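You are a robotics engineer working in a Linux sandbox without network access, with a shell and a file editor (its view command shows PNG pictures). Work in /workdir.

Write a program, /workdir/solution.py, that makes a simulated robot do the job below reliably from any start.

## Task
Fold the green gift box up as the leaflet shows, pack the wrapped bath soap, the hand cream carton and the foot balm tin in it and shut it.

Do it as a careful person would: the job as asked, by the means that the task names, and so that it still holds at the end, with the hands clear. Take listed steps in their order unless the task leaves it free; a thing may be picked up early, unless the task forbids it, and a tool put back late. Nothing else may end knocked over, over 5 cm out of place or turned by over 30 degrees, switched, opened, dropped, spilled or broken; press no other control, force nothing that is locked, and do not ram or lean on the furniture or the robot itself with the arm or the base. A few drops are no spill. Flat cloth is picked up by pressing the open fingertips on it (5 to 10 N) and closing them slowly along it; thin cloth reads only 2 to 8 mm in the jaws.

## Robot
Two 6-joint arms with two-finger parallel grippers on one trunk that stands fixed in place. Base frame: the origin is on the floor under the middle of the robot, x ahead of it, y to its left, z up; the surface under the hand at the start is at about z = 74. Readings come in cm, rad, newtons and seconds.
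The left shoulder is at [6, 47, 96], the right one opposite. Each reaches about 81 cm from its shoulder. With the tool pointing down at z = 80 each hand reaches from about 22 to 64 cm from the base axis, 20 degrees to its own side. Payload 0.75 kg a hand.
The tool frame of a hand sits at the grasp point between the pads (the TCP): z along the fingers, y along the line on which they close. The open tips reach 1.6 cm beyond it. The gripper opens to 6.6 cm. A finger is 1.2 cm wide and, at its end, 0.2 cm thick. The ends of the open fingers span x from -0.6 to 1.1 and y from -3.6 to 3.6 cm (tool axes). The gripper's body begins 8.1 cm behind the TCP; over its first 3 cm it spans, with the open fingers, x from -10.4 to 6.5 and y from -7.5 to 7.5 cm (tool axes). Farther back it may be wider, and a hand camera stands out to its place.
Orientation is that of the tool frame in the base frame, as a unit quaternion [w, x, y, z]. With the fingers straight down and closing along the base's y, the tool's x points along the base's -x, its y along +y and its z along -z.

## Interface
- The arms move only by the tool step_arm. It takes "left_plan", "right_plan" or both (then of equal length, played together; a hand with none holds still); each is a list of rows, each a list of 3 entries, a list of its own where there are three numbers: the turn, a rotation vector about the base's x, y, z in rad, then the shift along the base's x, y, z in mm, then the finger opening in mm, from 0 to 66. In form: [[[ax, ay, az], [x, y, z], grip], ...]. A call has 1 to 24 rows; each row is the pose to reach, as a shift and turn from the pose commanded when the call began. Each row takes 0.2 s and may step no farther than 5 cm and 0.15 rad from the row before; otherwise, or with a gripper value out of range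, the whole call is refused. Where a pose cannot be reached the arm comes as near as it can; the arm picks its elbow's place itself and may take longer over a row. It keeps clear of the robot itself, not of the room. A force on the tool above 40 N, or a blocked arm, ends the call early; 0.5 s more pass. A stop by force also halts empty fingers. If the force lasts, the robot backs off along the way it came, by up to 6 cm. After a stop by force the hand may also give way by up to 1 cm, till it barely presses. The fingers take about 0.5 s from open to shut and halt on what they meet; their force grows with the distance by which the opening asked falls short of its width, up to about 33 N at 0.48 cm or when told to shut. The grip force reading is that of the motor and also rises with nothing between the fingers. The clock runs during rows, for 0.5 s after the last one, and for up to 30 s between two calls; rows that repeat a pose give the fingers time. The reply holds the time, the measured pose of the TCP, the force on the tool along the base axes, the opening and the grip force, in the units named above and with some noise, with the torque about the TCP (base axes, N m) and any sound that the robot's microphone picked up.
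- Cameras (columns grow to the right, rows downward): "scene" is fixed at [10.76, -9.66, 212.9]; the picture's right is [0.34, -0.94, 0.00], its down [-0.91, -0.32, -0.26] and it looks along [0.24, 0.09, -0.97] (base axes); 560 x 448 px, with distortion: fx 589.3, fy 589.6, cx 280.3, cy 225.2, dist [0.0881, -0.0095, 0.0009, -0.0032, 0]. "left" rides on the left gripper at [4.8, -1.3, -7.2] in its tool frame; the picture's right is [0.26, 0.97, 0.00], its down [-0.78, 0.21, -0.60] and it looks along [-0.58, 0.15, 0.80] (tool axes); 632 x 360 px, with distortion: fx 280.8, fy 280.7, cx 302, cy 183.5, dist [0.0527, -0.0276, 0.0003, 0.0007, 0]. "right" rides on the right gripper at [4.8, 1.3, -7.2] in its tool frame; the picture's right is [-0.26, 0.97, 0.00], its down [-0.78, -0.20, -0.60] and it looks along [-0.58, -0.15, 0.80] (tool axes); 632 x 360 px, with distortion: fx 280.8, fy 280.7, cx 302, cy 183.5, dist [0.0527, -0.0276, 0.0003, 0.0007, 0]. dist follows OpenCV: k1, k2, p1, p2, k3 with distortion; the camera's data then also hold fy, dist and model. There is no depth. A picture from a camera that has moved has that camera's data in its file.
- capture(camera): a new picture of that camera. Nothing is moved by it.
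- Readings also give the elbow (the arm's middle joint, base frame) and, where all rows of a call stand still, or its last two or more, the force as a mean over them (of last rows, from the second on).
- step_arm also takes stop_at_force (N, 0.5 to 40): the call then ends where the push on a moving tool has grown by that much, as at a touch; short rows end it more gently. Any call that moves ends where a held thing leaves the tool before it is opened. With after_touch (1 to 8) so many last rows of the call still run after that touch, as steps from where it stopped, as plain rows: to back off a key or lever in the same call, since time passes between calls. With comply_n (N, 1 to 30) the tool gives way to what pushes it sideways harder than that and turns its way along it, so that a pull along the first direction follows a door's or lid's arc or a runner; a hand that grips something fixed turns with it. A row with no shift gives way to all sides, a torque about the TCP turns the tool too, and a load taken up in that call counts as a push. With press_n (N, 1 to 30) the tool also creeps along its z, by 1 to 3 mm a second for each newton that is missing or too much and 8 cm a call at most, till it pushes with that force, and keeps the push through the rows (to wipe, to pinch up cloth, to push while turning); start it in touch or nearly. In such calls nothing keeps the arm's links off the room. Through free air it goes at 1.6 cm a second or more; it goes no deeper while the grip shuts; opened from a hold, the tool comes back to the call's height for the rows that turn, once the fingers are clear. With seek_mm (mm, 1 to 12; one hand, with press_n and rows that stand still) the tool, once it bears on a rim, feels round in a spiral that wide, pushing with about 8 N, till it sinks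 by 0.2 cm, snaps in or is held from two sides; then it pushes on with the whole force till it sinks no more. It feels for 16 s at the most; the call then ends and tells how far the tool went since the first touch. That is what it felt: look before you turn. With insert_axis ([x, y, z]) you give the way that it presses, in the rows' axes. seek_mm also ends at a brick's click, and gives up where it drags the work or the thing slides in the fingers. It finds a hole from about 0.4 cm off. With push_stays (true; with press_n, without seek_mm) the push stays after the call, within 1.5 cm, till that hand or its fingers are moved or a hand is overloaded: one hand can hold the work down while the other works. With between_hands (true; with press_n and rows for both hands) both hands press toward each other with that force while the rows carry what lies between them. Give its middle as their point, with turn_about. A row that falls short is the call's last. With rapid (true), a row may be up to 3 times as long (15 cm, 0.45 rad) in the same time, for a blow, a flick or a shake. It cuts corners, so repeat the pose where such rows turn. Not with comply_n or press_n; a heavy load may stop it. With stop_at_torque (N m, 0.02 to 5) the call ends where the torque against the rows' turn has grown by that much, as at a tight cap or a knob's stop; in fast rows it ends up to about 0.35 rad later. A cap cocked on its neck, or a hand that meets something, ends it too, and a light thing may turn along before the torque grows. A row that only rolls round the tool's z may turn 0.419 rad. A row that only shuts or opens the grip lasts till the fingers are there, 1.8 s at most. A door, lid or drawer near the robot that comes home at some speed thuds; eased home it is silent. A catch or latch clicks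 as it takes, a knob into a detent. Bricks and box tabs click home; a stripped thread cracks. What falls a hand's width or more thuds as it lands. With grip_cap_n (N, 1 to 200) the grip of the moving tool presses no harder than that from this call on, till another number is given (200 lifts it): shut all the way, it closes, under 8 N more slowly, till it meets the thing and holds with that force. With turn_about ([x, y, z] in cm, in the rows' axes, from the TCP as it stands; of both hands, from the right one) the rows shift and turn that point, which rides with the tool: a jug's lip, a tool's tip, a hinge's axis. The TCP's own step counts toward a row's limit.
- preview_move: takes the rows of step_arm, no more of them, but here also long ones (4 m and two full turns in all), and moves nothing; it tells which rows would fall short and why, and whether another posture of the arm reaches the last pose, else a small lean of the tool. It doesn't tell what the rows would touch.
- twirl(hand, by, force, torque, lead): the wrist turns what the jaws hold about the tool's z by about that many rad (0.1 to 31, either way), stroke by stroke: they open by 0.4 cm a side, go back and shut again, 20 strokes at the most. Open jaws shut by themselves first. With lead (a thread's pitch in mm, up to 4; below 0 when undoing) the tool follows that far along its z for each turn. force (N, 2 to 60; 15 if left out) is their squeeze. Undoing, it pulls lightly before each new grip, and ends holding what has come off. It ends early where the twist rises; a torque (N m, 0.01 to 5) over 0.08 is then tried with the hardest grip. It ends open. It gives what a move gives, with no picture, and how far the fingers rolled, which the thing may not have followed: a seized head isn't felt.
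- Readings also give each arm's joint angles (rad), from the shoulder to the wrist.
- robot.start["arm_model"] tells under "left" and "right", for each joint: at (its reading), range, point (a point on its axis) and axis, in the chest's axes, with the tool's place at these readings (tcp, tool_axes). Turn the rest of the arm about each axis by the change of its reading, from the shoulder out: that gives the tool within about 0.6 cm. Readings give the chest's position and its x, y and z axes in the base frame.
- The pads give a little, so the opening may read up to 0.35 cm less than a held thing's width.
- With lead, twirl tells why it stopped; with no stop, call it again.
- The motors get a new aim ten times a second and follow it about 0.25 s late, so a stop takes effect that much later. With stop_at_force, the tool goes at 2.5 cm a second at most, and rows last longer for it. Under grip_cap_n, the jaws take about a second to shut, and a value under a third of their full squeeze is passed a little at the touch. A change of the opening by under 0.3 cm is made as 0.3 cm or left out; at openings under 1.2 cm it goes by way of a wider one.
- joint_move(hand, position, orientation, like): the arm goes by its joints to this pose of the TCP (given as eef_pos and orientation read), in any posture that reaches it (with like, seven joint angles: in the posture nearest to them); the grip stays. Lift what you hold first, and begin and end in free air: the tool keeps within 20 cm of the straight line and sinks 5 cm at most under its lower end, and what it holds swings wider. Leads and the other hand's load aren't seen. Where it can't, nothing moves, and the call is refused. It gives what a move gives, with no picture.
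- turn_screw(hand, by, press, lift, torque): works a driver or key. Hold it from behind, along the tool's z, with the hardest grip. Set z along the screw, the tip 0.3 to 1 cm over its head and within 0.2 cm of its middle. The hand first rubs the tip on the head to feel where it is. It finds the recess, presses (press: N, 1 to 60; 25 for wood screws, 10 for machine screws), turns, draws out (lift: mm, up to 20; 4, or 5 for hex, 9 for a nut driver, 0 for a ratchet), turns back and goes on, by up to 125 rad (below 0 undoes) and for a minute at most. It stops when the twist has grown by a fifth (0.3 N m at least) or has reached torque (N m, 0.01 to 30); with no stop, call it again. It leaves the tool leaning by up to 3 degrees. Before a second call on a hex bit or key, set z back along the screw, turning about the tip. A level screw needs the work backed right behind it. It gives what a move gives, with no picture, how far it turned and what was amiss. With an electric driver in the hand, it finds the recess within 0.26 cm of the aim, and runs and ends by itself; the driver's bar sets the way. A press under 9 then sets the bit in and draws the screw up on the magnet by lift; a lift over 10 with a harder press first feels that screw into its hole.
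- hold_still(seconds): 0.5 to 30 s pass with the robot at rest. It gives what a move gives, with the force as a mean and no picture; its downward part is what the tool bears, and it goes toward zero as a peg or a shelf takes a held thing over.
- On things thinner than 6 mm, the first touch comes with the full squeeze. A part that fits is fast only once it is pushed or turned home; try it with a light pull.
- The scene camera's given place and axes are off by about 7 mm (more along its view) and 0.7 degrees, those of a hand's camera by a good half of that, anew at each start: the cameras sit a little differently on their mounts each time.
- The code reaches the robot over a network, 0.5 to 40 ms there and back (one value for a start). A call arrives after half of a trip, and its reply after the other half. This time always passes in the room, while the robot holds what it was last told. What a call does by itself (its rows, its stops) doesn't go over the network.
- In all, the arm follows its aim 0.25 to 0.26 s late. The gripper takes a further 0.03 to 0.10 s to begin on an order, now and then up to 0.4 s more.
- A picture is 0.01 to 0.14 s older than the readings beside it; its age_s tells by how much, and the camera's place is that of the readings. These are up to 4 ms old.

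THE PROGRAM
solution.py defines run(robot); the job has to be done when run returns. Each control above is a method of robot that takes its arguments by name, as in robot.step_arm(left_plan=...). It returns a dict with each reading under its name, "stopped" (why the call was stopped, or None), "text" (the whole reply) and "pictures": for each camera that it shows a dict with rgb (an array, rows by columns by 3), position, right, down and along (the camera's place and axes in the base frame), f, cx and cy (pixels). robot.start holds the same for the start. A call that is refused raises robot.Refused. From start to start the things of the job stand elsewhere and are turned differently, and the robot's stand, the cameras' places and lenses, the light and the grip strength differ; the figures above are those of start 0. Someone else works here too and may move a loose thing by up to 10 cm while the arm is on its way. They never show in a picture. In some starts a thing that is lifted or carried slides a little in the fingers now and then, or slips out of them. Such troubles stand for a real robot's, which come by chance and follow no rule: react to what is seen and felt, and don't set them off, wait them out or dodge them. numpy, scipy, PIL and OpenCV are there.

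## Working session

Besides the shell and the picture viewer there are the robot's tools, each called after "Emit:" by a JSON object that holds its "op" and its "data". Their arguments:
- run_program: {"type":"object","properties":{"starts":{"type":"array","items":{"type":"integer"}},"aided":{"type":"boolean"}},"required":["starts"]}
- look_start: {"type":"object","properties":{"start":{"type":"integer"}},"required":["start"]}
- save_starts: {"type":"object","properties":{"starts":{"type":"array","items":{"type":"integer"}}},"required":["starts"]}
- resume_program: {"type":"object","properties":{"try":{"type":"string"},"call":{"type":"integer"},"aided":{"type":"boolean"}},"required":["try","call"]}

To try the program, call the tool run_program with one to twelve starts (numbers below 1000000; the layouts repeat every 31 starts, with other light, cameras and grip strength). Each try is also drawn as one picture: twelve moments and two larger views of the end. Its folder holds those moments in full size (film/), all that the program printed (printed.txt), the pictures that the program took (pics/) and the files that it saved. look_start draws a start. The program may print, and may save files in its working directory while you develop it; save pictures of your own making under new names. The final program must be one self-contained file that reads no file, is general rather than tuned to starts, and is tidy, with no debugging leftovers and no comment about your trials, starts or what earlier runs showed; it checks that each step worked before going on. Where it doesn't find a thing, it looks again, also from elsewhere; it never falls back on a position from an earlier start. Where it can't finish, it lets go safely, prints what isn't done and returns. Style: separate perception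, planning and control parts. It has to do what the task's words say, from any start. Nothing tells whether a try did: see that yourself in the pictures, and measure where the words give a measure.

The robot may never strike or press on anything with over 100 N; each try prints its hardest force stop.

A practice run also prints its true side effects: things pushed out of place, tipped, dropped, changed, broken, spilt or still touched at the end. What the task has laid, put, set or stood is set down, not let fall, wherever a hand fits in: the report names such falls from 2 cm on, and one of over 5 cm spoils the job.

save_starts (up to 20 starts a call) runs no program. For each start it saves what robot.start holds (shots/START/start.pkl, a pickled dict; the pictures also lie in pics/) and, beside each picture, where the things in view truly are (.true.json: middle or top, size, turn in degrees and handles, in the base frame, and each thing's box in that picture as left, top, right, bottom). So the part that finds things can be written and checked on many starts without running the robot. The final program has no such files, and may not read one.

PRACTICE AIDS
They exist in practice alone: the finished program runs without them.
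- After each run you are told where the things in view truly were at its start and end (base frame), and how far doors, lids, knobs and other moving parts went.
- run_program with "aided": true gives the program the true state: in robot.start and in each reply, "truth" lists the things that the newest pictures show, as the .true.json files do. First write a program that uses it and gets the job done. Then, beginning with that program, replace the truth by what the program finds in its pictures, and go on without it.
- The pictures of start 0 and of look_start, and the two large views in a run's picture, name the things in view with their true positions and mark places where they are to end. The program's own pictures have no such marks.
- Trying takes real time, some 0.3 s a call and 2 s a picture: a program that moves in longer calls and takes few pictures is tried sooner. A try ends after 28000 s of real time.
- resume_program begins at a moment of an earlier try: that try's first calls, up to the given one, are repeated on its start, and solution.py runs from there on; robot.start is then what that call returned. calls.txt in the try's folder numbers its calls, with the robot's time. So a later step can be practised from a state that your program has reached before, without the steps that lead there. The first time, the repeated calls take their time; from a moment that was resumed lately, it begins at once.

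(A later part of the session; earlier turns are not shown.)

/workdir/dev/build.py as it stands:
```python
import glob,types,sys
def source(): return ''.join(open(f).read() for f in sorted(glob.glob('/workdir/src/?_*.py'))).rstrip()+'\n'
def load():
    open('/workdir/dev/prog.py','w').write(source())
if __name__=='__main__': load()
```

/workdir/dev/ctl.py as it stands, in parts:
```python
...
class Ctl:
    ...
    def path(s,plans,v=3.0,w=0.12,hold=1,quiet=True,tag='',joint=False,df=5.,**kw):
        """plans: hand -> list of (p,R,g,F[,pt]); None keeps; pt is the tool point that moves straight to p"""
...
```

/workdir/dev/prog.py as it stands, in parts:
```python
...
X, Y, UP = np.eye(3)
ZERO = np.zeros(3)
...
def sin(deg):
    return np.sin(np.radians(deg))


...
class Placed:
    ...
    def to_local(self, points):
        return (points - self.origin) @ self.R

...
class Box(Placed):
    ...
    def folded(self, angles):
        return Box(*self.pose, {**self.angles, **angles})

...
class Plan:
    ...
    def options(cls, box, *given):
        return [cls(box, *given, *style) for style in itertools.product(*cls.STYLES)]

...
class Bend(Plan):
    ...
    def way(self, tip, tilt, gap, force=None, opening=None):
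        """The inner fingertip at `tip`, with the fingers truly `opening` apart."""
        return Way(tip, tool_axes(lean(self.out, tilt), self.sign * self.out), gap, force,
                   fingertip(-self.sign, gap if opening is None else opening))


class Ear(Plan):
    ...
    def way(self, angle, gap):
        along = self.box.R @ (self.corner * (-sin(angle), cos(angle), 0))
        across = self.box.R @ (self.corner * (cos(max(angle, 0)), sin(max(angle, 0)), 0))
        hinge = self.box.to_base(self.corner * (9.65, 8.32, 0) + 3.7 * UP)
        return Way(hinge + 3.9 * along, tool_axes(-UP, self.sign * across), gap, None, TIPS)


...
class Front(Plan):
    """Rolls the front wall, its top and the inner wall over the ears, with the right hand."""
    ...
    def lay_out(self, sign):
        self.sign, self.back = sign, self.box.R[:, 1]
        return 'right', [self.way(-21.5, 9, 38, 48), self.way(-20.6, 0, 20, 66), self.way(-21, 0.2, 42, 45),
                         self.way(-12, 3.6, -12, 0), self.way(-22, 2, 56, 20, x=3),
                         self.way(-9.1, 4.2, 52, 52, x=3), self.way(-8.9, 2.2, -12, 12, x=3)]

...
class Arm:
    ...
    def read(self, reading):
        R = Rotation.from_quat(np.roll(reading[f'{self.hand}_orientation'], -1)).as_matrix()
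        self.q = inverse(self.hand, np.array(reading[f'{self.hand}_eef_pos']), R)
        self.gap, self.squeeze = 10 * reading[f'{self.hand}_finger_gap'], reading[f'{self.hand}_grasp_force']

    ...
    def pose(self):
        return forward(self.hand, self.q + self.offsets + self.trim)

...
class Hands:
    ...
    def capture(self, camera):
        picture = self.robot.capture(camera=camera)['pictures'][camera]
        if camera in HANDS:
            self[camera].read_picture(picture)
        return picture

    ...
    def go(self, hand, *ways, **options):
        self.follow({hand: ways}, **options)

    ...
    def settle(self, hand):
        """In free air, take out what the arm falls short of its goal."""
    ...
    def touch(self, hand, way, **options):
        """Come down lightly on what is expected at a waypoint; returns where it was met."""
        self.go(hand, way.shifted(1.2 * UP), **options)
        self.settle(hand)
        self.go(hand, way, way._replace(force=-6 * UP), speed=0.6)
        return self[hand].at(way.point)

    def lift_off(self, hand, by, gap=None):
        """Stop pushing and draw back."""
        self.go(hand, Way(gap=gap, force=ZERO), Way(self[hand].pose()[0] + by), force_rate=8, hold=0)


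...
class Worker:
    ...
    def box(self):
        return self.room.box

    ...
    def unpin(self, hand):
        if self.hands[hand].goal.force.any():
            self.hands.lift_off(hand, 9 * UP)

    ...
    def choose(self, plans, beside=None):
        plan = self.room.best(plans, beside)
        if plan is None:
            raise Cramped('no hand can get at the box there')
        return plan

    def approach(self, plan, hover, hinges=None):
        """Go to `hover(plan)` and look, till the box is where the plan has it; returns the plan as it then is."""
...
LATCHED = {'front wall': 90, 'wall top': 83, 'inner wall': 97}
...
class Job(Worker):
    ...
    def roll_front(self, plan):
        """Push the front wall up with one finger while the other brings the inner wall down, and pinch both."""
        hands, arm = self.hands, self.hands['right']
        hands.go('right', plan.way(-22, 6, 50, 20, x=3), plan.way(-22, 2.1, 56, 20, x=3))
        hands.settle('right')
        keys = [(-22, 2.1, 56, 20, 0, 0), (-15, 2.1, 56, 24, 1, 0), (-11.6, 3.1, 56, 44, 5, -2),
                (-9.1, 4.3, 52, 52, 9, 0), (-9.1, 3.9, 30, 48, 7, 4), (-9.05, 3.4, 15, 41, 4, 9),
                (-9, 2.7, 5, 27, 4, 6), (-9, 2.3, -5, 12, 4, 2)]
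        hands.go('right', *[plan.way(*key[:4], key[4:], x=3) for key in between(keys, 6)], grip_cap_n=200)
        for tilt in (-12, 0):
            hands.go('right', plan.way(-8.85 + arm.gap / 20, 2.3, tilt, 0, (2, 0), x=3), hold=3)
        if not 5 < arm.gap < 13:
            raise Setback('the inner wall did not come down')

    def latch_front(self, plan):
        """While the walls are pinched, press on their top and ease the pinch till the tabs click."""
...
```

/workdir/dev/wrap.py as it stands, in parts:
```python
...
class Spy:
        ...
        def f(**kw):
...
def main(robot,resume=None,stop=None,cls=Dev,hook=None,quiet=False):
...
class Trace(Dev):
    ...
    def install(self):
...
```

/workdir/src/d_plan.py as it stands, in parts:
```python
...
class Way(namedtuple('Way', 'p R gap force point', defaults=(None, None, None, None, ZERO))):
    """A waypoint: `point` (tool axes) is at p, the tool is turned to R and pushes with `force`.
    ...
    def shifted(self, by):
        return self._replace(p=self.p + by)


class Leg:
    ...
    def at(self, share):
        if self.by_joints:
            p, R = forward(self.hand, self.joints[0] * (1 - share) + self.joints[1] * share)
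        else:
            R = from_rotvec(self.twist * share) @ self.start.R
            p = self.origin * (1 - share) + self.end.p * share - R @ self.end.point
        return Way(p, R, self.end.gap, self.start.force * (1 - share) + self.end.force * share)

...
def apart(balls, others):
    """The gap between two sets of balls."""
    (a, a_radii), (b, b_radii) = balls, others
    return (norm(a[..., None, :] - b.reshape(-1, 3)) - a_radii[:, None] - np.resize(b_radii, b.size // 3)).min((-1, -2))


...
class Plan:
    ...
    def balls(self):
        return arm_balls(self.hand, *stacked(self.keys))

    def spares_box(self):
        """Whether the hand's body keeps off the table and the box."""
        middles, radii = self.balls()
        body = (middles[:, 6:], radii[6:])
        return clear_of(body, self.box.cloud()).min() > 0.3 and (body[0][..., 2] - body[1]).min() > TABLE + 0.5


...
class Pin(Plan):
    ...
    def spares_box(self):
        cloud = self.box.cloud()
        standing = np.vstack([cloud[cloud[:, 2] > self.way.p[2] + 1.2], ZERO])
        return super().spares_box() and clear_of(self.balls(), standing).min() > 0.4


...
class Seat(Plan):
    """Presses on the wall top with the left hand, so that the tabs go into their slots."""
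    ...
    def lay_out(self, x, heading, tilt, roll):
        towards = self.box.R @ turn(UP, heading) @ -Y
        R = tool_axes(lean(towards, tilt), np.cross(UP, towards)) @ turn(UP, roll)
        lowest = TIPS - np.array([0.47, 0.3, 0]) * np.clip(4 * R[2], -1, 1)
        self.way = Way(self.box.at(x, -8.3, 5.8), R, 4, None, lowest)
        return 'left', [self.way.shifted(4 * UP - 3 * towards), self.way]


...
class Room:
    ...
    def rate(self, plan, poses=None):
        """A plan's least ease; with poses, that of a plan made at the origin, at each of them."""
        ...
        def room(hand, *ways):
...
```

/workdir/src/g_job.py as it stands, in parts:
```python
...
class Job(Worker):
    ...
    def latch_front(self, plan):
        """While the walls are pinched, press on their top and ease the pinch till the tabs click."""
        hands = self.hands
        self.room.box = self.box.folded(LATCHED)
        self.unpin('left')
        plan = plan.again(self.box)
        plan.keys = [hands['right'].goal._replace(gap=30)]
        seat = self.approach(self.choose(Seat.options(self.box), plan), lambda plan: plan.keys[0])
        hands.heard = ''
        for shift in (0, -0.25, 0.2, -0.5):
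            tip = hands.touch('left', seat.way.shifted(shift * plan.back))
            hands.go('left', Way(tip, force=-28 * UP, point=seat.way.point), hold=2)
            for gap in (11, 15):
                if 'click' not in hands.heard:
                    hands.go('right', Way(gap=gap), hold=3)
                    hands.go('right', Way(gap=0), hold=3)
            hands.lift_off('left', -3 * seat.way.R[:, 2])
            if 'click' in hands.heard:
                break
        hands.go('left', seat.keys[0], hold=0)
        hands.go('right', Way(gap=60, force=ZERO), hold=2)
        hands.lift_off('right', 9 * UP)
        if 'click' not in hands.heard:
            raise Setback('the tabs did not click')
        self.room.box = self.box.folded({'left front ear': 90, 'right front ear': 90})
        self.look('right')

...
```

Emit:
{"op": "resume_program", "data": {"try": "077_start26", "call": 268, "aided": true}}

```text
start 26: the program ran to its end; ended at 593 s after 66 calls; force stops 0; side effects: gb box inner is still touched; gb box back is still touched; picture: runs/082_start26/film.png
truly, at the start (base frame, cm): green gift box middle [43.5, 16.5, 74.1], turned 0.0 degrees; wrapped bath soap middle [48.9, -17.0, 75.1], turned -152.0 degrees; green gift box inside top [43.5, 16.7, 74.3], turned 0.0 degrees; hand cream carton middle [35.0, -32.4, 75.1], turned 73.0 degrees; foot balm tin middle [38.2, -21.6, 75.1], turned 2.0 degrees; green gift box left front ear middle [31.2, 5.3, 74.1], turned to -0.0 degrees (shut 90.0, open 0.0); green gift box left side middle [31.2, 16.6, 74.1], turned to 0.0 degrees (shut 90.0, open 0.0); green gift box front wall middle [43.5, 5.2, 74.1], turned to -0.0 degrees (shut 90.0, open 0.0); green gift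 box wall top middle [43.4, 2.2, 74.1], turned to -0.0 degrees (shut 90.0, open 0.0); green gift box inner wall middle [43.4, -0.8, 74.1], turned to -0.0 degrees (shut 90.0, open 0.0); green gift box left back ear middle [31.3, 27.9, 74.1], turned to 0.0 degrees (shut 90.0, open 0.0); green gift box back wall middle [43.6, 27.8, 74.1], turned to -0.0 degrees (shut 90.0, open 0.0); green gift box right front ear middle [55.8, 5.1, 74.1], turned to -0.0 degrees (shut 90.0, open 0.0); green gift box right side middle [55.9, 16.4, 74.1], turned to 0.0 degrees (shut 90.0, open 0.0); green gift box right back ear middle [55.9, 27.7, 74.1], turned to 0.0 degrees (shut 90.0, open 0.0); green gift box left lid wing middle [32.5, 39.1, 74.1], turned to 0.0 degrees (shut 90.0, open 0.0)
truly, at the end (base frame, cm): green gift box middle [38.8, 0.7, 74.1], turned -10.0 degrees; wrapped bath soap middle [45.2, -37.6, 75.1], turned -180.0 degrees; green gift box inside top [38.9, 0.9, 74.3], turned -10.0 degrees; foot balm tin middle [59.1, -37.3, 75.1], turned -98.0 degrees; green gift box back wall middle [40.8, 11.8, 74.1], turned to 0.0 degrees (shut 90.0, open 0.0); green gift box inner wall middle [37.7, -5.6, 79.4], turned to 17.1 degrees (shut 90.0, open 0.0); green gift box wall top middle [37.2, -8.5, 79.4], turned to 87.5 degrees (shut 90.0, open 0.0); green gift box front wall middle [37.2, -8.4, 76.8], turned to 78.7 degrees (shut 90.0, open 0.0); green gift box right front ear middle [45.1, -6.8, 76.7], turned to 134.5 degrees (shut 90.0, open 0.0); green gift box right back ear middle [46.8, 7.8, 76.7], turned to 89.1 degrees (shut 90.0, open 0.0); green gift box left back ear middle [33.7, 10.1, 76.8], turned to 88.8 degrees (shut 90.0, open 0.0); green gift box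 lid middle [42.7, 22.5, 74.2], turned to 0.1 degrees (shut 90.0, open 0.0); green gift box right side middle [48.2, -1.0, 76.8], turned to 91.9 degrees (shut 90.0, open 0.0); green gift box left side middle [29.4, 2.4, 76.8], turned to 90.5 degrees (shut 90.0, open 0.0); green gift box right lid wing middle [53.8, 20.9, 74.2], turned to 0.5 degrees (shut 90.0, open 0.0); green gift box left lid wing middle [31.6, 24.8, 74.2], turned to 0.1 degrees (shut 90.0, open 0.0)
truly, parts that move: green gift box left front ear turns from 90 (shut) to 0 (open) degrees: -0 at the start, -17.3 to 161.1 on the way, 140.3 at the end; green gift box left side turns from 90 (shut) to 0 (open) degrees: 0 at the start, 0 to 91 on the way, 90.5 at the end; green gift box front wall turns from 90 (shut) to 0 (open) degrees: -0 at the start, -0.1 to 99.3 on the way, 78.7 at the end; green gift box wall top turns from 90 (shut) to 0 (open) degrees: -0 at the start, -0 to 87.5 on the way, 87.5 at the end; green gift box inner wall turns from 90 (shut) to 0 (open) degrees: -0 at the start, -0 to 18.9 on the way, 17.1 at the end; green gift box left back ear turns from 90 (shut) to 0 (open) degrees: 0 at the start, 0 to 89.1 on the way, 88.8 at the end; green gift box back wall turns from 90 (shut) to 0 (open) degrees: -0 at the start, -0 to 7.3 on the way, 0 at the end; green gift box right front ear turns from 90 (shut) to 0 (open) degrees: -0 at the start, -0 to 143.8 on the way, 134.5 at the end
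== 8 #268 roll the front wall over the ears [0s] lbe=89 lfe=90 ls=85 rbe=89 rfe=88 rs=82
  #269 goods soap[ 45.9 -38.3   1.2]e[ 0.7 -0.7  1.2] z75.1 t0 tin[ 59.2 -38.2   1.8]e[ 0.1 -0.9 -0. ] z75.1 t0 carton:-
  #273 goods carton[ 35.6 -32.5  73.1]e[ 0.6 -0.1  0.1] z75.1 t0
  #288 goods carton[ 32.  -43.9 179.3]e[ 0.9 -0.2 -0.7] z75.1 t0
  plan Front (1,) 6.5 
  plan Pin ('left', (0, 11.5, 0.28), 30, 0, 270) 13.3 7.7
  #291 approach l [ 39.7   0.1 -10.1] e[ 0.9 -0.5 -0.4]  trim[0.1 0.1 0.1]0.5 w0.000
  #299 approach r [ 39.8   0.  -10.1] e[ 0.9 -0.5 -0.2] fw=-2/0 wt=6/0 iw=-0/0 trim[-0.1  0.2 -0.2]0.5 w0.001
  #322 approach r [ 39.7   0.1 -10.4] e[ 1.  -0.5 -0.1] fw=23/27 wt=50/34 iw=-6/6 trim[-0.3 -0.4 -0.1]0.4 w0.007
      #324 L1932 r +[  3.33 -20.84   3.5 ] -[  3.35 -21.97   1.83] g20/20/0 F[-2  0  3] T[ 38.7    0.6  -10.31] fw=27 wt=34 iw=6
      #330 L1937 r +[ 2.75 -4.64  6.21] -[ 2.76 -5.96  6.16] g13/12/2 F[-2 -2 25] T[ 38.8   0.7 -10. ] fw=99 wt=54 iw=19
      #332 L1939 r +[ 2.71 -5.48  5.41] -[ 2.71 -5.48  5.41] g0/0/18 F[ 3  2 20] T[ 38.8    0.7  -10.02] fw=89 wt=78 iw=18
      #334 L1939 r +[ 2.66 -6.44  5.36] -[ 2.66 -6.44  5.36] g0/0/18 F[ 6  7 16] T[ 38.8    0.7  -10.09] fw=79 wt=88 iw=17
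FAILED Setback('the inner wall did not come down')
travel err [0.4 0.5 0.5] [0.1 0.  0.1]
#334 [61s] fw=79 iw=17 lbe=89 lfe=140 ls=90 rbe=89 rfe=134 rs=92 wt=88
```

```bash
cd /workdir; python3 - <<'E'
s=open('src/g_job.py').read()
s=s.replace("""        hands.go('right', plan.way(-22, 6, 50, 20, x=3), plan.way(-22, 2.1, 56, 20, x=3))
        hands.settle('right')
        keys = [(-22, 2.1, 56, 20, 0, 0), (-15, 2.1, 56, 24, 1, 0), (-11.6, 3.1, 56, 44, 5, -2),
""","""        hands.go('right', plan.way(-21.5, 7, 48, 20, x=3), plan.way(-20.5, 2.6, 56, 20, x=3),
                 plan.way(-18.5, 2.1, 56, 20, x=3), *[plan.way(-18.5, 2.1, 56, gap, x=3) for gap in (29, 38, 48)])
        hands.settle('right')
        keys = [(-18.5, 2.1, 56, 48, 0, 0), (-14.5, 2.1, 56, 48, 2, 0), (-11.6, 3.1, 56, 48, 5, -2),
""")
open('src/g_job.py','w').write(s)
s=open('src/d_plan.py').read()
s=s.replace("self.way(-22, 2, 56, 20, x=3)","self.way(-20, 2, 56, 20, x=3)")
open('src/d_plan.py','w').write(s)
E
python3 dev/build.py
cat > solution.py <<'E'
import sys; sys.path.insert(0,'/workdir/dev')
from wrap import *
import prog
def hook(J):
    T.install(J); H=J.hands; f=H.follow
    def follow(plans,**kw):
        if len(plans.get('right',[]))>30:
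            W=plans['right']
            for i in range(0,len(W),6): roll_front(f,W[i:i+6],kw)
        else: roll_front(f,None,kw,plans)
    def roll_front(f,W,kw,plans=None): f(plans or {'right':W},**kw)
    H.follow=follow
    plan=J.choose(Front.options(J.box)); J.roll_front(plan); J.latch_front(plan)
class T(Trace):
    who=('roll_front','latch_front'); cam='scene'; show=('front wall','wall top','inner wall','left front ear','right front ear')
def run(robot): main(robot,resume=(82,322),cls=T,hook=hook)
E
```

```text
(no output)
```

Emit:
{"op": "resume_program", "data": {"try": "082_start26", "call": 322, "aided": true}}

```text
start 26: the program ran to its end; ended at 628 s after 70 calls; force stops 0; side effects: none; picture: runs/083_start26/film.png
truly, at the start (base frame, cm): green gift box middle [43.5, 16.5, 74.1], turned 0.0 degrees; wrapped bath soap middle [48.9, -17.0, 75.1], turned -152.0 degrees; green gift box inside top [43.5, 16.7, 74.3], turned 0.0 degrees; hand cream carton middle [35.0, -32.4, 75.1], turned 73.0 degrees; foot balm tin middle [38.2, -21.6, 75.1], turned 2.0 degrees; green gift box left front ear middle [31.2, 5.3, 74.1], turned to -0.0 degrees (shut 90.0, open 0.0); green gift box left side middle [31.2, 16.6, 74.1], turned to 0.0 degrees (shut 90.0, open 0.0); green gift box front wall middle [43.5, 5.2, 74.1], turned to -0.0 degrees (shut 90.0, open 0.0); green gift box wall top middle [43.4, 2.2, 74.1], turned to -0.0 degrees (shut 90.0, open 0.0); green gift box inner wall middle [43.4, -0.8, 74.1], turned to -0.0 degrees (shut 90.0, open 0.0); green gift box left back ear middle [31.3, 27.9, 74.1], turned to 0.0 degrees (shut 90.0, open 0.0); green gift box back wall middle [43.6, 27.8, 74.1], turned to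 -0.0 degrees (shut 90.0, open 0.0); green gift box right front ear middle [55.8, 5.1, 74.1], turned to -0.0 degrees (shut 90.0, open 0.0); green gift box right side middle [55.9, 16.4, 74.1], turned to 0.0 degrees (shut 90.0, open 0.0); green gift box right back ear middle [55.9, 27.7, 74.1], turned to 0.0 degrees (shut 90.0, open 0.0); green gift box left lid wing middle [32.5, 39.1, 74.1], turned to 0.0 degrees (shut 90.0, open 0.0)
truly, at the end (base frame, cm): green gift box middle [38.3, 1.1, 74.2], turned -9.0 degrees; wrapped bath soap middle [45.2, -37.6, 75.1], turned -180.0 degrees; green gift box inside top [38.3, 1.2, 74.3], turned -9.0 degrees; hand cream carton middle [31.1, -43.7, 75.1], turned 0.0 degrees; foot balm tin middle [59.1, -37.3, 75.1], turned -98.0 degrees; green gift box wall top middle [37.1, -7.2, 79.5], turned to 80.8 degrees (shut 90.0, open 0.0); green gift box left front ear middle [30.4, -6.2, 76.9], turned to 89.6 degrees (shut 90.0, open 0.0); green gift box inner wall middle [37.1, -6.8, 77.0], turned to 98.3 degrees (shut 90.0, open 0.0); green gift box front wall middle [37.0, -7.5, 76.8], turned to 89.5 degrees (shut 90.0, open 0.0); green gift box left side middle [28.7, 2.5, 76.8], turned to 88.8 degrees (shut 90.0, open 0.0); green gift box right side middle [47.9, -0.4, 76.8], turned to 88.8 degrees (shut 90.0, open 0.0); green gift box left back ear middle [32.8, 10.4, 76.9], turned to 88.8 degrees (shut 90.0, open 0.0); green gift box right back ear middle [46.2, 8.3, 76.9], turned to 89.0 degrees (shut 90.0, open 0.0); green gift box back wall middle [40.0, 12.3, 74.2], turned to -0.2 degrees (shut 90.0, open 0.0); green gift box left lid wing middle [30.5, 25.0, 74.2], turned to 0.1 degrees (shut 90.0, open 0.0); green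 gift box lid middle [41.6, 23.0, 74.1], turned to 0.2 degrees (shut 90.0, open 0.0)
truly, parts that move: green gift box left front ear turns from 90 (shut) to 0 (open) degrees: -0 at the start, -0 to 93.8 on the way, 89.6 at the end; green gift box left side turns from 90 (shut) to 0 (open) degrees: 0 at the start, 0 to 88.8 on the way, 88.8 at the end; green gift box front wall turns from 90 (shut) to 0 (open) degrees: -0 at the start, -0.1 to 91.3 on the way, 89.5 at the end; green gift box wall top turns from 90 (shut) to 0 (open) degrees: -0 at the start, -0 to 82 on the way, 80.8 at the end; green gift box inner wall turns from 90 (shut) to 0 (open) degrees: -0 at the start, -0 to 115.8 on the way, 98.3 at the end; green gift box left back ear turns from 90 (shut) to 0 (open) degrees: 0 at the start, 0 to 89.1 on the way, 88.8 at the end; green gift box back wall turns from 90 (shut) to 0 (open) degrees: -0 at the start, -0.8 to 7.3 on the way, -0.2 at the end; green gift box right front ear turns from 90 (shut) to 0 (open) degrees: -0 at the start, -0 to 99.1 on the way, 89.6 at the end
 0.1]1.2 w0.005
      #353 L11 l +[-5.89 -7.93  7.09] -[-5.87 -8.26  7.31] g4/4/0 F[-1  6  2] T[38.6   1.1  -9.81] fw=90 wt=64 iw=116 lfe=90 rfe=90
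      #357 L11 l +[-5.61 -8.27  6.35] -[-5.6  -8.51  6.51] g3/4/0 F[-1  2 11] T[38.6   1.1  -9.78] fw=90 wt=64 iw=116 lfe=90 rfe=90
      #359 L11 l +[-5.54 -8.15  6.21] -[-5.54 -8.18  6.23] g0/4/0 F[ 1 -2 27] T[38.6   1.1  -9.85] fw=90 wt=66 iw=114 lfe=90 rfe=90
      #361 L11 r +[ 2.14 -7.26  2.32] -[ 2.16 -8.56  2.3 ] g13/11/9 F[2 1 0] T[ 38.6    1.   -10.37] fw=90 wt=71 iw=100 lfe=90 rfe=90
      #363 L11 r +[ 2.14 -7.38  2.31] -[ 2.16 -8.53  2.29] g12/0/25 F[1 1 1] T[ 38.6    1.   -10.37] fw=90 wt=70 iw=103 lfe=90 rfe=90
      #365 L11 r +[ 2.1  -7.27  2.32] -[ 2.12 -8.75  2.3 ] g15/15/0 F[ 2  0 -1] T[ 38.6    1.   -10.37] fw=90 wt=70 iw=103 lfe=90 rfe=90
      #367 L11 r +[ 2.08 -7.63  2.33] -[ 2.1  -8.57  2.33] g9/0/25 F[ 0 -2  1] T[ 38.6    1.   -10.44] fw=90 wt=69 iw=109 lfe=90 rfe=90
      #369 L11 l +[-7.4  -6.7   7.22] -[-7.38 -7.01  7.41] g4/4/0 F[  7 -11 -11] T[36.8   2.9  -9.59] fw=90 wt=71 iw=109 lfe=90 rfe=90
      #371 L11 l +[-5.32 -8.02  7.25] -[-5.3  -8.38  7.49] g4/4/0 F[-2  6  4] T[38.5   1.2  -8.93] fw=90 wt=71 iw=109 lfe=90 rfe=90
      #376 L11 l +[-5.54 -8.4   6.27] -[-5.52 -8.74  6.48] g4/4/0 F[1 2 7] T[38.7   0.9  -9.24] fw=90 wt=71 iw=109 lfe=90 rfe=90
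      #378 L11 l +[-5.48 -8.39  6.24] -[-5.48 -8.51  6.31] g1/4/0 F[ 4  0 25] T[38.6   0.9  -9.29] fw=90 wt=72 iw=108 lfe=90 rfe=90
    !379 ['heard: click, click']
      #380 L11 r +[ 2.35 -7.49  2.6 ] -[ 2.37 -8.68  2.58] g12/11/1 F[3 1 0] T[38.4   0.9  -8.91] fw=90 wt=82 iw=98 lfe=90 rfe=90
      #382 L11 r +[ 2.35 -7.68  2.6 ] -[ 2.36 -8.54  2.59] g9/0/25 F[ 0 -2  0] T[38.3   1.   -8.43] fw=90 wt=82 iw=98 lfe=90 rfe=90
      #384 L11 l +[-8.73 -8.08  8.6 ] -[-8.72 -8.41  8.82] g4/4/0 F[ 1 -4 -3] T[38.3   1.   -8.51] fw=90 wt=82 iw=98 lfe=90 rfe=90
      #386 L11 l +[-9.16 -7.52 10.72] -[-9.16 -7.86 10.94] g4/4/0 F[ 2 -4 -3] T[38.3  1.1 -8.5] fw=90 wt=82 iw=98 lfe=90 rfe=90
      #388 L11 r +[ 2.4  -5.29  2.6 ] -[  2.5  -11.27   2.54] g60/60/0 F[2 1 1] T[38.3   1.1  -8.52] fw=90 wt=81 iw=98 lfe=90 rfe=90
      #390 L11 r +[ 1.3  -5.3  11.04] -[  1.4  -11.28  11.02] g60/60/0 F[ 1  0 -2] T[38.3  1.1 -8.5] fw=90 wt=81 iw=98 lfe=90 rfe=90
  #392 latch_front r [38.9  0.6 -9.4] e[ 0.6 -0.5 -0.9]  trim[-0.  -0.1  0.1]0.4 w0.005
travel err [0.5 0.5 0.5] [-0.5 -0.  -0.1]
#392 [44s] fw=90 iw=98 lbe=89 lfe=90 ls=89 rbe=89 rfe=90 rs=89 wt=81
```

```bash
cd /workdir; grep -v "^ *#3[5-9]" runs/083_start26/printed.txt | cut -c1-170 | head -30; python3 - <<'E'
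s=open('src/d_plan.py').read()
s=s.replace("np.array([0.47, 0.3, 0])","np.array([0.47, 0.2, 0])").replace("self.box.at(x, -8.3, 5.8), R, 4,","self.box.at(x, -8.5, 5.8), R, 0,")
open('src/d_plan.py','w').write(s)
E
python3 dev/build.py
cat > solution.py <<'E'
import sys; sys.path.insert(0,'/workdir/dev')
from wrap import *
def hook(J):
    H=J.hands; S=H.robot; J.room.box=J.box.folded(LATCHED); J.unpin('left')
    def st():
        H.capture('left'); T=S.truth; return f" {T['wall top']['now']:.0f}/{T['inner wall']['now']:.0f}{np.array(T['green gift box']['centre'])-[0,0,74.1]}"
    plan=Front(J.box,1); plan.keys=[H['right'].goal._replace(gap=30)]
    print([o.style for o in Seat.options(J.box) if J.room.rate(o)>0 and apart(o.balls(),plan.balls()).min()>2 and o.spares_box()])
    for style in [(-7.5,30,50,270),(-7.5,30,50,315),(-7.5,30,50,0)]:
        seat=Seat(J.box,*style); seat=J.approach(seat,lambda p:p.keys[0]); o=str(style)
        for dy in (-0.3,0,0.3):
            w=seat.way.shifted(dy*J.box.R[:,1])
            tip=H.touch('left',w); H.go('left',Way(tip,force=-28*UP,point=w.point),hold=2)
            o+=f"\n {dy}: {J.box.to_local(H['left'].at(w.point))[1:].round(2).tolist()} F{S.last['left_wrist_force'][2]:.0f}"+st()
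            H.lift_off('left',-3*w.R[:,2]); o+=' '+st(); H.go('left',seat.keys[0])
        print(o)
def run(robot): main(robot,resume=(83,346),hook=hook)
E
grep -n capture runs/083_start26/calls.txt | sed -n '/34[0-9] /p'
```

```text
  plan Front (1,) 6.5 
      #324 L11 r +[  3.39 -15.79   6.12] -[  3.47 -18.48   2.16] g48/48/0 F[ 0 -1 -3] T[ 38.7    0.6  -10.32] fw=27 wt=34 iw=6 lfe=90 rfe=88
      #329 L11 r +[  3.06 -11.88   5.87] -[  3.05 -14.57   1.9 ] g48/48/0 F[-4 -5  3] T[ 38.8    0.6  -10.38] fw=51 wt=40 iw=7 lfe=90 rfe=88
      #331 L11 r +[ 3.1  -8.62  7.68] -[  3.11 -11.22   3.67] g48/48/0 F[ 0 -2 -2] T[ 38.8    0.6  -10.29] fw=74 wt=45 iw=7 lfe=90 rfe=88
      #333 L11 r +[ 2.36 -5.37  8.79] -[ 2.38 -8.44  4.7 ] g51/52/1 F[-2 -6 -2] T[ 38.8    0.6  -10.34] fw=91 wt=39 iw=8 lfe=94 rfe=94
      #335 L11 r +[ 2.19 -4.5   6.36] -[ 2.19 -8.57  3.91] g48/48/0 F[-4 -7  5] T[ 38.7    0.6  -10.33] fw=91 wt=57 iw=19 lfe=94 rfe=99
      #337 L11 r +[ 2.05 -5.17  3.51] -[ 2.02 -9.13  2.45] g41/41/1 F[ 0 -2  5] T[ 38.7    0.6  -10.31] fw=89 wt=65 iw=63 lfe=94 rfe=92
      #340 L11 r +[ 1.91 -5.88  2.64] -[ 1.92 -8.57  2.37] g27/27/3 F[ 2 -2  5] T[ 38.7    0.6  -10.32] fw=90 wt=73 iw=74 lfe=94 rfe=92
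      #342 L11 r +[ 1.89 -7.08  2.19] -[ 1.9  -8.59  2.29] g15/12/16 F[-4 -7  4] T[ 38.7    0.6  -10.32] fw=90 wt=74 iw=95 lfe=94 rfe=92
      #344 L11 r +[ 1.89 -7.03  2.28] -[ 1.9  -8.66  2.59] g17/0/21 F[ -7 -11   8] T[ 38.8    0.6  -10.27] fw=91 wt=73 iw=96 lfe=94 rfe=92
      #346 L11 r +[ 1.96 -7.66  2.26] -[ 1.97 -8.49  2.26] g8/0/25 F[2 2 2] T[ 38.8    0.6  -10.25] fw=90 wt=64 iw=115 lfe=94 rfe=90
      #348 L11 l +[ 0.02 11.69  9.27] -[ 0.02 11.69  9.27] g0/0/20 F[ 0  0 -2] T[38.6   1.1  -9.91] fw=90 wt=64 iw=116 lfe=94 rfe=90
  plan Seat (-6, 60, 50, 315) 1.7 3.4
    !379 ['heard: click, click']
travel err [0.5 0.5 0.5] [-0.5 -0.  -0.1]
340:340 586.7 s capture
342:342 588.8 s capture
344:344 590.4 s capture
346:346 592.0 s capture
348:348 593.7 s capture
```

Emit:
{"op": "resume_program", "data": {"try": "083_start26", "call": 346, "aided": true}}

```text
start 26: the program ran to its end; ended at 685 s after 90 calls; force stops 0; side effects: gb box front is still touched; gb box inner is still touched; picture: runs/084_start26/film.png
truly, at the start (base frame, cm): green gift box middle [43.5, 16.5, 74.1], turned 0.0 degrees; wrapped bath soap middle [48.9, -17.0, 75.1], turned -152.0 degrees; green gift box inside top [43.5, 16.7, 74.3], turned 0.0 degrees; hand cream carton middle [35.0, -32.4, 75.1], turned 73.0 degrees; foot balm tin middle [38.2, -21.6, 75.1], turned 2.0 degrees; green gift box left front ear middle [31.2, 5.3, 74.1], turned to -0.0 degrees (shut 90.0, open 0.0); green gift box left side middle [31.2, 16.6, 74.1], turned to 0.0 degrees (shut 90.0, open 0.0); green gift box front wall middle [43.5, 5.2, 74.1], turned to -0.0 degrees (shut 90.0, open 0.0); green gift box wall top middle [43.4, 2.2, 74.1], turned to -0.0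 degrees (shut 90.0, open 0.0); green gift box inner wall middle [43.4, -0.8, 74.1], turned to -0.0 degrees (shut 90.0, open 0.0); green gift box left back ear middle [31.3, 27.9, 74.1], turned to 0.0 degrees (shut 90.0, open 0.0); green gift box back wall middle [43.6, 27.8, 74.1], turned to -0.0 degrees (shut 90.0, open 0.0); green gift box right front ear middle [55.8, 5.1, 74.1], turned to -0.0 degrees (shut 90.0, open 0.0); green gift box right side middle [55.9, 16.4, 74.1], turned to 0.0 degrees (shut 90.0, open 0.0); green gift box right back ear middle [55.9, 27.7, 74.1], turned to 0.0 degrees (shut 90.0, open 0.0); green gift box left lid wing middle [32.5, 39.1, 74.1], turned to 0.0 degrees (shut 90.0, open 0.0)
truly, at the end (base frame, cm): green gift box middle [38.3, 1.3, 74.6], turned -10.0 degrees; wrapped bath soap middle [45.2, -37.6, 75.1], turned -180.0 degrees; hand cream carton middle [31.1, -43.7, 75.1], turned 0.0 degrees; foot balm tin middle [59.1, -37.3, 75.1], turned -98.0 degrees; green gift box inner wall middle [36.9, -6.6, 77.5], turned to 111.2 degrees (shut 90.0, open 0.0); green gift box wall top middle [36.8, -6.9, 79.9], turned to 68.8 degrees (shut 90.0, open 0.0); green gift box front wall middle [36.8, -7.2, 77.2], turned to 90.0 degrees (shut 90.0, open 0.0); green gift box left front ear middle [30.2, -5.8, 77.0], turned to 89.6 degrees (shut 90.0, open 0.0); green gift box right side middle [47.8, -0.3, 77.6], turned to 88.3 degrees (shut 90.0, open 0.0); green gift box left side middle [28.7, 2.9, 76.9], turned to 88.3 degrees (shut 90.0, open 0.0); green gift box right back ear middle [46.3, 8.4, 77.6], turned to 89.0 degrees (shut 90.0, open 0.0); green gift box left back ear middle [32.9, 10.7, 77.1], turned to 88.5 degrees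 (shut 90.0, open 0.0); green gift box back wall middle [40.2, 12.5, 74.6], turned to -0.2 degrees (shut 90.0, open 0.0); green gift box lid middle [42.0, 23.1, 74.6], turned to -0.2 degrees (shut 90.0, open 0.0); green gift box left lid wing middle [31.0, 25.3, 74.2], turned to 0.4 degrees (shut 90.0, open 0.0); green gift box right lid wing middle [53.2, 21.6, 75.1], turned to 1.4 degrees (shut 90.0, open 0.0)
truly, parts that move: green gift box left front ear turns from 90 (shut) to 0 (open) degrees: -0 at the start, -0 to 104.8 on the way, 89.6 at the end; green gift box left side turns from 90 (shut) to 0 (open) degrees: 0 at the start, 0 to 88.4 on the way, 88.3 at the end; green gift box front wall turns from 90 (shut) to 0 (open) degrees: -0 at the start, -0 to 91.3 on the way, 90 at the end; green gift box wall top turns from 90 (shut) to 0 (open) degrees: -0 at the start, -0 to 74.2 on the way, 68.8 at the end; green gift box inner wall turns from 90 (shut) to 0 (open) degrees: -0 at the start, -0 to 115.9 on the way, 111.2 at the end; green gift box left back ear turns from 90 (shut) to 0 (open) degrees: 0 at the start, 0 to 88.9 on the way, 88.5 at the end; green gift box back wall turns from 90 (shut) to 0 (open) degrees: -0 at the start, -1.3 to 3.9 on the way, -0.2 at the end; green gift box right front ear turns from 90 (shut) to 0 (open) degrees: -0 at the start, -0 to 99.1 on the way, 89.6 at the end
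[(-7.5, 60, 40, 0), (-7.5, 60, 40, 315), (-7.5, 60, 40, 270), (-7.5, 60, 50, 0), (-7.5, 60, 50, 315), (-7.5, 60, 50, 270), (-7.5, 30, 40, 0), (-7.5, 30, 40, 180), (-7.5, 30, 40, 45), (-7.5, 30, 40, 225), (-7.5, 30, 40, 315), (-7.5, 30, 40, 270), (-7.5, 30, 50, 0), (-7.5, 30, 50, 180), (-7.5, 30, 50, 225), (-7.5, 30, 50, 315), (-7.5, 30, 50, 270), (-7.5, 0, 40, 90), (-7.5, 0, 50, 90), (-6, 60, 40, 0), (-6, 60, 40, 45), (-6, 60, 40, 225), (-6, 60, 40, 315), (-6, 60, 40, 270), (-6, 60, 50, 0), (-6, 60, 50, 315), (-6, 60, 50, 270), (-6, 30, 40, 135), (-6, 30, 50, 180), (-6, 30, 50, 315)]
  #350 approach l [ 39.3   0.6 -10.6] e[ 0.7 -0.5 -0.8]  trim[-0.2  0.4 -0.2]0.9 w0.016
(-7.5, 30, 50, 270)
 -0.3: [-8.81, 5.41] F28 64/116[38.5  1.1  0.1]  64/115[38.5  1.1  0.1]
 0: [-8.37, 5.58] F28 64/116[38.5  1.2  0.1]  65/115[37.3  2.9  0.8]
 0.3: [-8.2, 5.64] F31 68/112[38.8  1.3  0.6]  69/111[37.3  2.9  0.8]
  #378 approach l [39.1  1.4 -9. ] e[ 1.1 -0.3 -0.5]  trim[ 0.6  0.5 -0.9]1.7 w0.070
(-7.5, 30, 50, 315)
 -0.3: [-9.05, 4.47] F25 70/110[38.8  1.3  0.8]  70/110[38.8  1.3  0.7]
 0: [-8.29, 4.84] F26 70/110[38.7  1.3  0.7]  70/110[37.4  2.7  1. ]
 0.3: [-7.93, 4.85] F28 70/110[38.8  1.4  0.7]  70/110[37.5  2.8  0.8]
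  #410 approach l [38.9  1.6 -9.7] e[ 1.1 -0.2 -1.2]  trim[ 0.3  1.6 -0.5]1.7 w0.065
(-7.5, 30, 50, 0)
 -0.3: [-8.39, 5.17] F24 69/111[38.5  1.3  0.6]  69/111[38.5  1.3  0.5]
 0: [-8.41, 5.17] F29 69/111[38.4  1.3  0.5]  69/111[38.4  1.3  0.5]
 0.3: [-8.28, 5.25] F28 69/111[38.4  1.3  0.5]  69/111[38.4  1.3  0.5]
travel err [0.3 0.4 0.5] [-0.1  0.1 -0. ]
#436 [61s] fw=90 iw=111 lbe=88 lfe=90 ls=88 rbe=89 rfe=90 rs=88 wt=69
```

```bash
cd /workdir; python3 - <<'E'
s=open('src/d_plan.py').read()
s=s.replace("""        self.way = Way(self.box.at(x, -8.5, 5.8), R, 0, None, lowest)
""","""        self.way = Way(self.box.at(x, -8.4, 5.8), R, 0, None, lowest)
        self.liking = -1.5 * (roll % 180 != 0)
""")
open('src/d_plan.py','w').write(s)
s=open('src/g_job.py').read()
a=s.index("        seat = self.approach(self.choose(Seat.options"); b=s.index("            tip = hands.touch('left', seat.way.shifted(shift")
s=s[:a]+'''        seat = self.choose([seat for seat in Seat.options(self.box) if seat.spares_box()], plan)
        hands.heard = ''
        for shift in (0, -0.25, 0.25, -0.5):
            hands.go('right', Way(hands['right'].pose()[0], force=-6 * UP))
            seat = self.approach(seat, lambda plan: plan.keys[0])
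'''+s[b:]
open('src/g_job.py','w').write(s)
E
python3 dev/build.py
cat > solution.py <<'E'
import sys; sys.path.insert(0,'/workdir/dev')
from wrap import *
def hook(J):
    T.install(J); J.latch_front(J.choose(Front.options(J.box)))
class T(Trace):
    who=('roll_front','latch_front'); cam='scene'; show=('front wall','wall top','inner wall')
def run(robot): main(robot,resume=(83,346),cls=T,hook=hook)
E
```

```text
(no output)
```

Emit:
{"op": "resume_program", "data": {"try": "083_start26", "call": 346, "aided": true}}

```text
start 26: the program ran to its end; ended at 644 s after 62 calls; force stops 0; side effects: none; picture: runs/085_start26/film.png
truly, at the start (base frame, cm): green gift box middle [43.5, 16.5, 74.1], turned 0.0 degrees; wrapped bath soap middle [48.9, -17.0, 75.1], turned -152.0 degrees; green gift box inside top [43.5, 16.7, 74.3], turned 0.0 degrees; hand cream carton middle [35.0, -32.4, 75.1], turned 73.0 degrees; foot balm tin middle [38.2, -21.6, 75.1], turned 2.0 degrees; green gift box left front ear middle [31.2, 5.3, 74.1], turned to -0.0 degrees (shut 90.0, open 0.0); green gift box left side middle [31.2, 16.6, 74.1], turned to 0.0 degrees (shut 90.0, open 0.0); green gift box front wall middle [43.5, 5.2, 74.1], turned to -0.0 degrees (shut 90.0, open 0.0); green gift box wall top middle [43.4, 2.2, 74.1], turned to -0.0 degrees (shut 90.0, open 0.0); green gift box inner wall middle [43.4, -0.8, 74.1], turned to -0.0 degrees (shut 90.0, open 0.0); green gift box left back ear middle [31.3, 27.9, 74.1], turned to 0.0 degrees (shut 90.0, open 0.0); green gift box back wall middle [43.6, 27.8, 74.1], turned to -0.0 degrees (shut 90.0, open 0.0); green gift box right front ear middle [55.8, 5.1, 74.1], turned to -0.0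 degrees (shut 90.0, open 0.0); green gift box right side middle [55.9, 16.4, 74.1], turned to 0.0 degrees (shut 90.0, open 0.0); green gift box right back ear middle [55.9, 27.7, 74.1], turned to 0.0 degrees (shut 90.0, open 0.0); green gift box left lid wing middle [32.5, 39.1, 74.1], turned to 0.0 degrees (shut 90.0, open 0.0)
truly, at the end (base frame, cm): green gift box middle [38.4, 0.8, 74.1], turned -13.0 degrees; wrapped bath soap middle [45.2, -37.6, 75.1], turned -180.0 degrees; green gift box inside top [38.5, 1.0, 74.3], turned -13.0 degrees; hand cream carton middle [31.1, -43.7, 75.1], turned 0.0 degrees; foot balm tin middle [59.1, -37.3, 75.1], turned -98.0 degrees; green gift box wall top middle [36.5, -7.3, 79.5], turned to 86.6 degrees (shut 90.0, open 0.0); green gift box front wall middle [36.4, -7.6, 76.8], turned to 89.5 degrees (shut 90.0, open 0.0); green gift box inner wall middle [36.6, -6.9, 76.9], turned to 92.6 degrees (shut 90.0, open 0.0); green gift box left front ear middle [29.9, -5.8, 76.8], turned to 89.6 degrees (shut 90.0, open 0.0); green gift box left side middle [29.0, 3.0, 76.8], turned to 89.1 degrees (shut 90.0, open 0.0); green gift box right side middle [47.8, -1.4, 76.8], turned to 89.1 degrees (shut 90.0, open 0.0); green gift box left back ear middle [33.8, 10.5, 76.8], turned to 88.7 degrees (shut 90.0, open 0.0); green gift box right back ear middle [46.9, 7.4, 76.8], turned to 88.9 degrees (shut 90.0, open 0.0); green gift box back wall middle [41.0, 11.8, 74.1], turned to 0.0 degrees (shut 90.0, open 0.0); green gift box left lid wing middle [32.6, 25.3, 74.2], turned to 0.1 degrees (shut 90.0, open 0.0); green gift box lid middle [43.5, 22.3, 74.1], turned to -0.0 degrees (shut 90.0, open 0.0)
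truly, parts that move: green gift box left front ear turns from 90 (shut) to 0 (open) degrees: -0 at the start, -0 to 89.9 on the way, 89.6 at the end; green gift box left side turns from 90 (shut) to 0 (open) degrees: 0 at the start, 0 to 89.1 on the way, 89.1 at the end; green gift box front wall turns from 90 (shut) to 0 (open) degrees: -0 at the start, -0 to 90.4 on the way, 89.5 at the end; green gift box wall top turns from 90 (shut) to 0 (open) degrees: -0 at the start, -0 to 88 on the way, 86.6 at the end; green gift box inner wall turns from 90 (shut) to 0 (open) degrees: -0 at the start, -0 to 115.6 on the way, 92.6 at the end; green gift box left back ear turns from 90 (shut) to 0 (open) degrees: 0 at the start, 0 to 88.9 on the way, 88.7 at the end; green gift box back wall turns from 90 (shut) to 0 (open) degrees: -0 at the start, -1.1 to -0 on the way, 0 at the end; green gift box right front ear turns from 90 (shut) to 0 (open) degrees: -0 at the start, -0 to 89.8 on the way, 89.8 at the end
 w0.003
      #358 L1958 l +[-7.12 -8.4   5.92] -[-7.12 -8.4   5.92] g0/0/20 F[ 2 -4 26] T[ 38.4    0.9  -10.34] fw=90 wt=66 iw=114
      #360 L1961 r +[ 1.65 -7.85  1.7 ] -[ 1.66 -8.82  1.7 ] g10/11/23 F[ 0 -2  6] T[ 38.5    0.7  -11.86] fw=90 wt=69 iw=108
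      #362 L1962 r +[ 1.64 -7.88  1.7 ] -[ 1.65 -8.82  1.7 ] g9/0/25 F[1 0 5] T[ 38.5    0.7  -11.86] fw=90 wt=69 iw=109
      #364 L1961 r +[ 1.26 -7.78  1.31] -[ 1.28 -9.33  1.33] g16/15/0 F[0 0 1] T[ 38.5    0.7  -11.85] fw=90 wt=69 iw=109
      #366 L1962 r +[ 1.24 -8.07  1.29] -[ 1.26 -8.93  1.3 ] g9/0/25 F[1 2 4] T[ 38.6    0.6  -12.55] fw=90 wt=71 iw=109
      #369 L1955 r +[ 1.25 -8.12  1.31] -[ 1.24 -8.95  1.3 ] g8/0/25 F[ 7  5 11] T[ 38.6   0.6 -12.6] fw=90 wt=71 iw=109
  #372 approach l [ 39.2   0.1 -13.3] e[ 0.6 -0.5 -0.7]  trim[-0.1  0.2 -0.1]0.9 w0.003
      #377 L1958 l +[-7.6  -9.05  5.64] -[-7.6  -9.05  5.64] g0/0/20 F[ 0 -6 26] T[ 38.5    0.6  -12.58] fw=90 wt=71 iw=109
      #379 L1961 r +[ 0.32 -7.89  0.43] -[ 0.37 -9.01  0.43] g11/11/2 F[3 4 3] T[ 38.7    0.3  -14.02] fw=90 wt=67 iw=113
      #381 L1962 r +[ 0.3  -8.    0.43] -[ 0.34 -8.9   0.43] g9/0/25 F[3 2 4] T[ 38.7    0.2  -14.42] fw=90 wt=67 iw=113
      #383 L1961 r +[ 0.24 -7.74  0.39] -[ 0.32 -9.25  0.39] g15/15/1 F[0 2 1] T[ 38.7   0.2 -14.5] fw=90 wt=66 iw=112
      #385 L1962 r +[ 0.23 -8.04  0.37] -[ 0.27 -8.94  0.37] g9/0/25 F[1 1 2] T[ 38.7    0.2  -14.68] fw=90 wt=66 iw=113
      #388 L1955 r +[ 0.21 -8.2   0.38] -[ 0.23 -9.02  0.37] g8/0/25 F[ 7  5 11] T[ 38.4    0.1  -12.96] fw=90 wt=67 iw=113
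  #391 approach l [ 39.   -0.4 -13.8] e[ 0.6 -0.5 -1. ]  trim[-0.3  0.3  0. ]1.0 w0.004
      #396 L1958 l +[-7.02 -8.4   6.23] -[-7.02 -8.4   6.23] g0/0/20 F[ 0  0 29] T[ 38.3    0.1  -12.72] fw=90 wt=70 iw=110
    !397 ['heard: click, click']
      #398 L1961 r +[-0.   -7.71 -0.01] -[ 0.06 -8.93 -0.02] g12/11/2 F[5 2 6] T[ 38.3    0.1  -12.78] fw=90 wt=88 iw=93
      #400 L1962 r +[-0.01 -7.85 -0.01] -[ 0.03 -8.71 -0.02] g9/0/25 F[5 4 7] T[ 38.4    0.   -13.25] fw=90 wt=88 iw=93
      #403 L1966 l +[-9.7  -7.48 10.13] -[-9.7  -7.48 10.13] g0/0/20 F[ 2 -5 -2] T[ 38.3    0.   -13.19] fw=90 wt=88 iw=93
      #405 L1967 r +[-0.75 -5.16  0.32] -[ -0.38 -11.09   0.27] g59/60/0 F[ 2  2 -2] T[ 38.4    0.8  -13.29] fw=90 wt=87 iw=93
  #408 latch_front r [ 38.9   0.4 -14.5] e[ 0.5 -0.4 -1.2]  trim[-0.1 -0.   0.1]0.4 w0.004
travel err [0.4 0.6 0.7] [-0.3  0.2 -0.2]
#408 [38s] fw=90 iw=93 lbe=89 lfe=90 ls=89 rbe=89 rfe=90 rs=89 wt=87
```

```bash
cd /workdir; python3 - <<'E'
s=open('src/d_plan.py').read()
s=s.replace("""        self.way = Way(self.box.at(x, -8.4, 5.8), R, 0, None, lowest)
        self.liking = -1.5 * (roll % 180 != 0)
""","""        self.way = Way(self.box.at(x, -8.3, 5.8), R, 0, None, lowest)
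        self.liking = 1.5 * abs(sin(roll)) * (1 + sin(heading))
""")
open('src/d_plan.py','w').write(s)
s=open('src/g_job.py').read()
a=s.index("        hands.heard = ''\n        for shift"); b=s.index("        hands.go('right', Way(gap=60, force=ZERO), hold=2)")
s=s[:a]+'''        hands.heard = ''
        hands.go('right', Way(force=-3 * UP))
        for shift in (0, 0.25, -0.2, 0.1, -0.4):
            seat = self.approach(seat, lambda plan: plan.keys[0])
            tip = hands.touch('left', seat.way.shifted(shift * plan.back))
            hands.go('left', Way(tip, force=4 * plan.back - 29 * UP, point=seat.way.point), hold=2)
            for gap in (11, 0, 15, 0, 12):
                if 'click' not in hands.heard:
                    hands.go('right', Way(gap=gap), hold=3)
            hands.go('right', Way(gap=14), hold=2)
            hands.lift_off('left', -3 * seat.way.R[:, 2])
            if 'click' in hands.heard:
                break
            hands.go('right', Way(gap=0), hold=3)
        hands.go('left', seat.keys[0], hold=0)
'''+s[b:]
open('src/g_job.py','w').write(s)
E
python3 dev/build.py
cat > solution.py <<'E'
import sys; sys.path.insert(0,'/workdir/dev')
from wrap import *
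def hook(J):
    T.install(J); J.latch_front(J.choose(Front.options(J.box)))
class T(Trace):
    who=('roll_front','latch_front','lift_off'); cam='scene'; show=('front wall','wall top','inner wall')
def run(robot): main(robot,resume=(83,346),cls=T,hook=hook)
E
```

```text
(no output)
```

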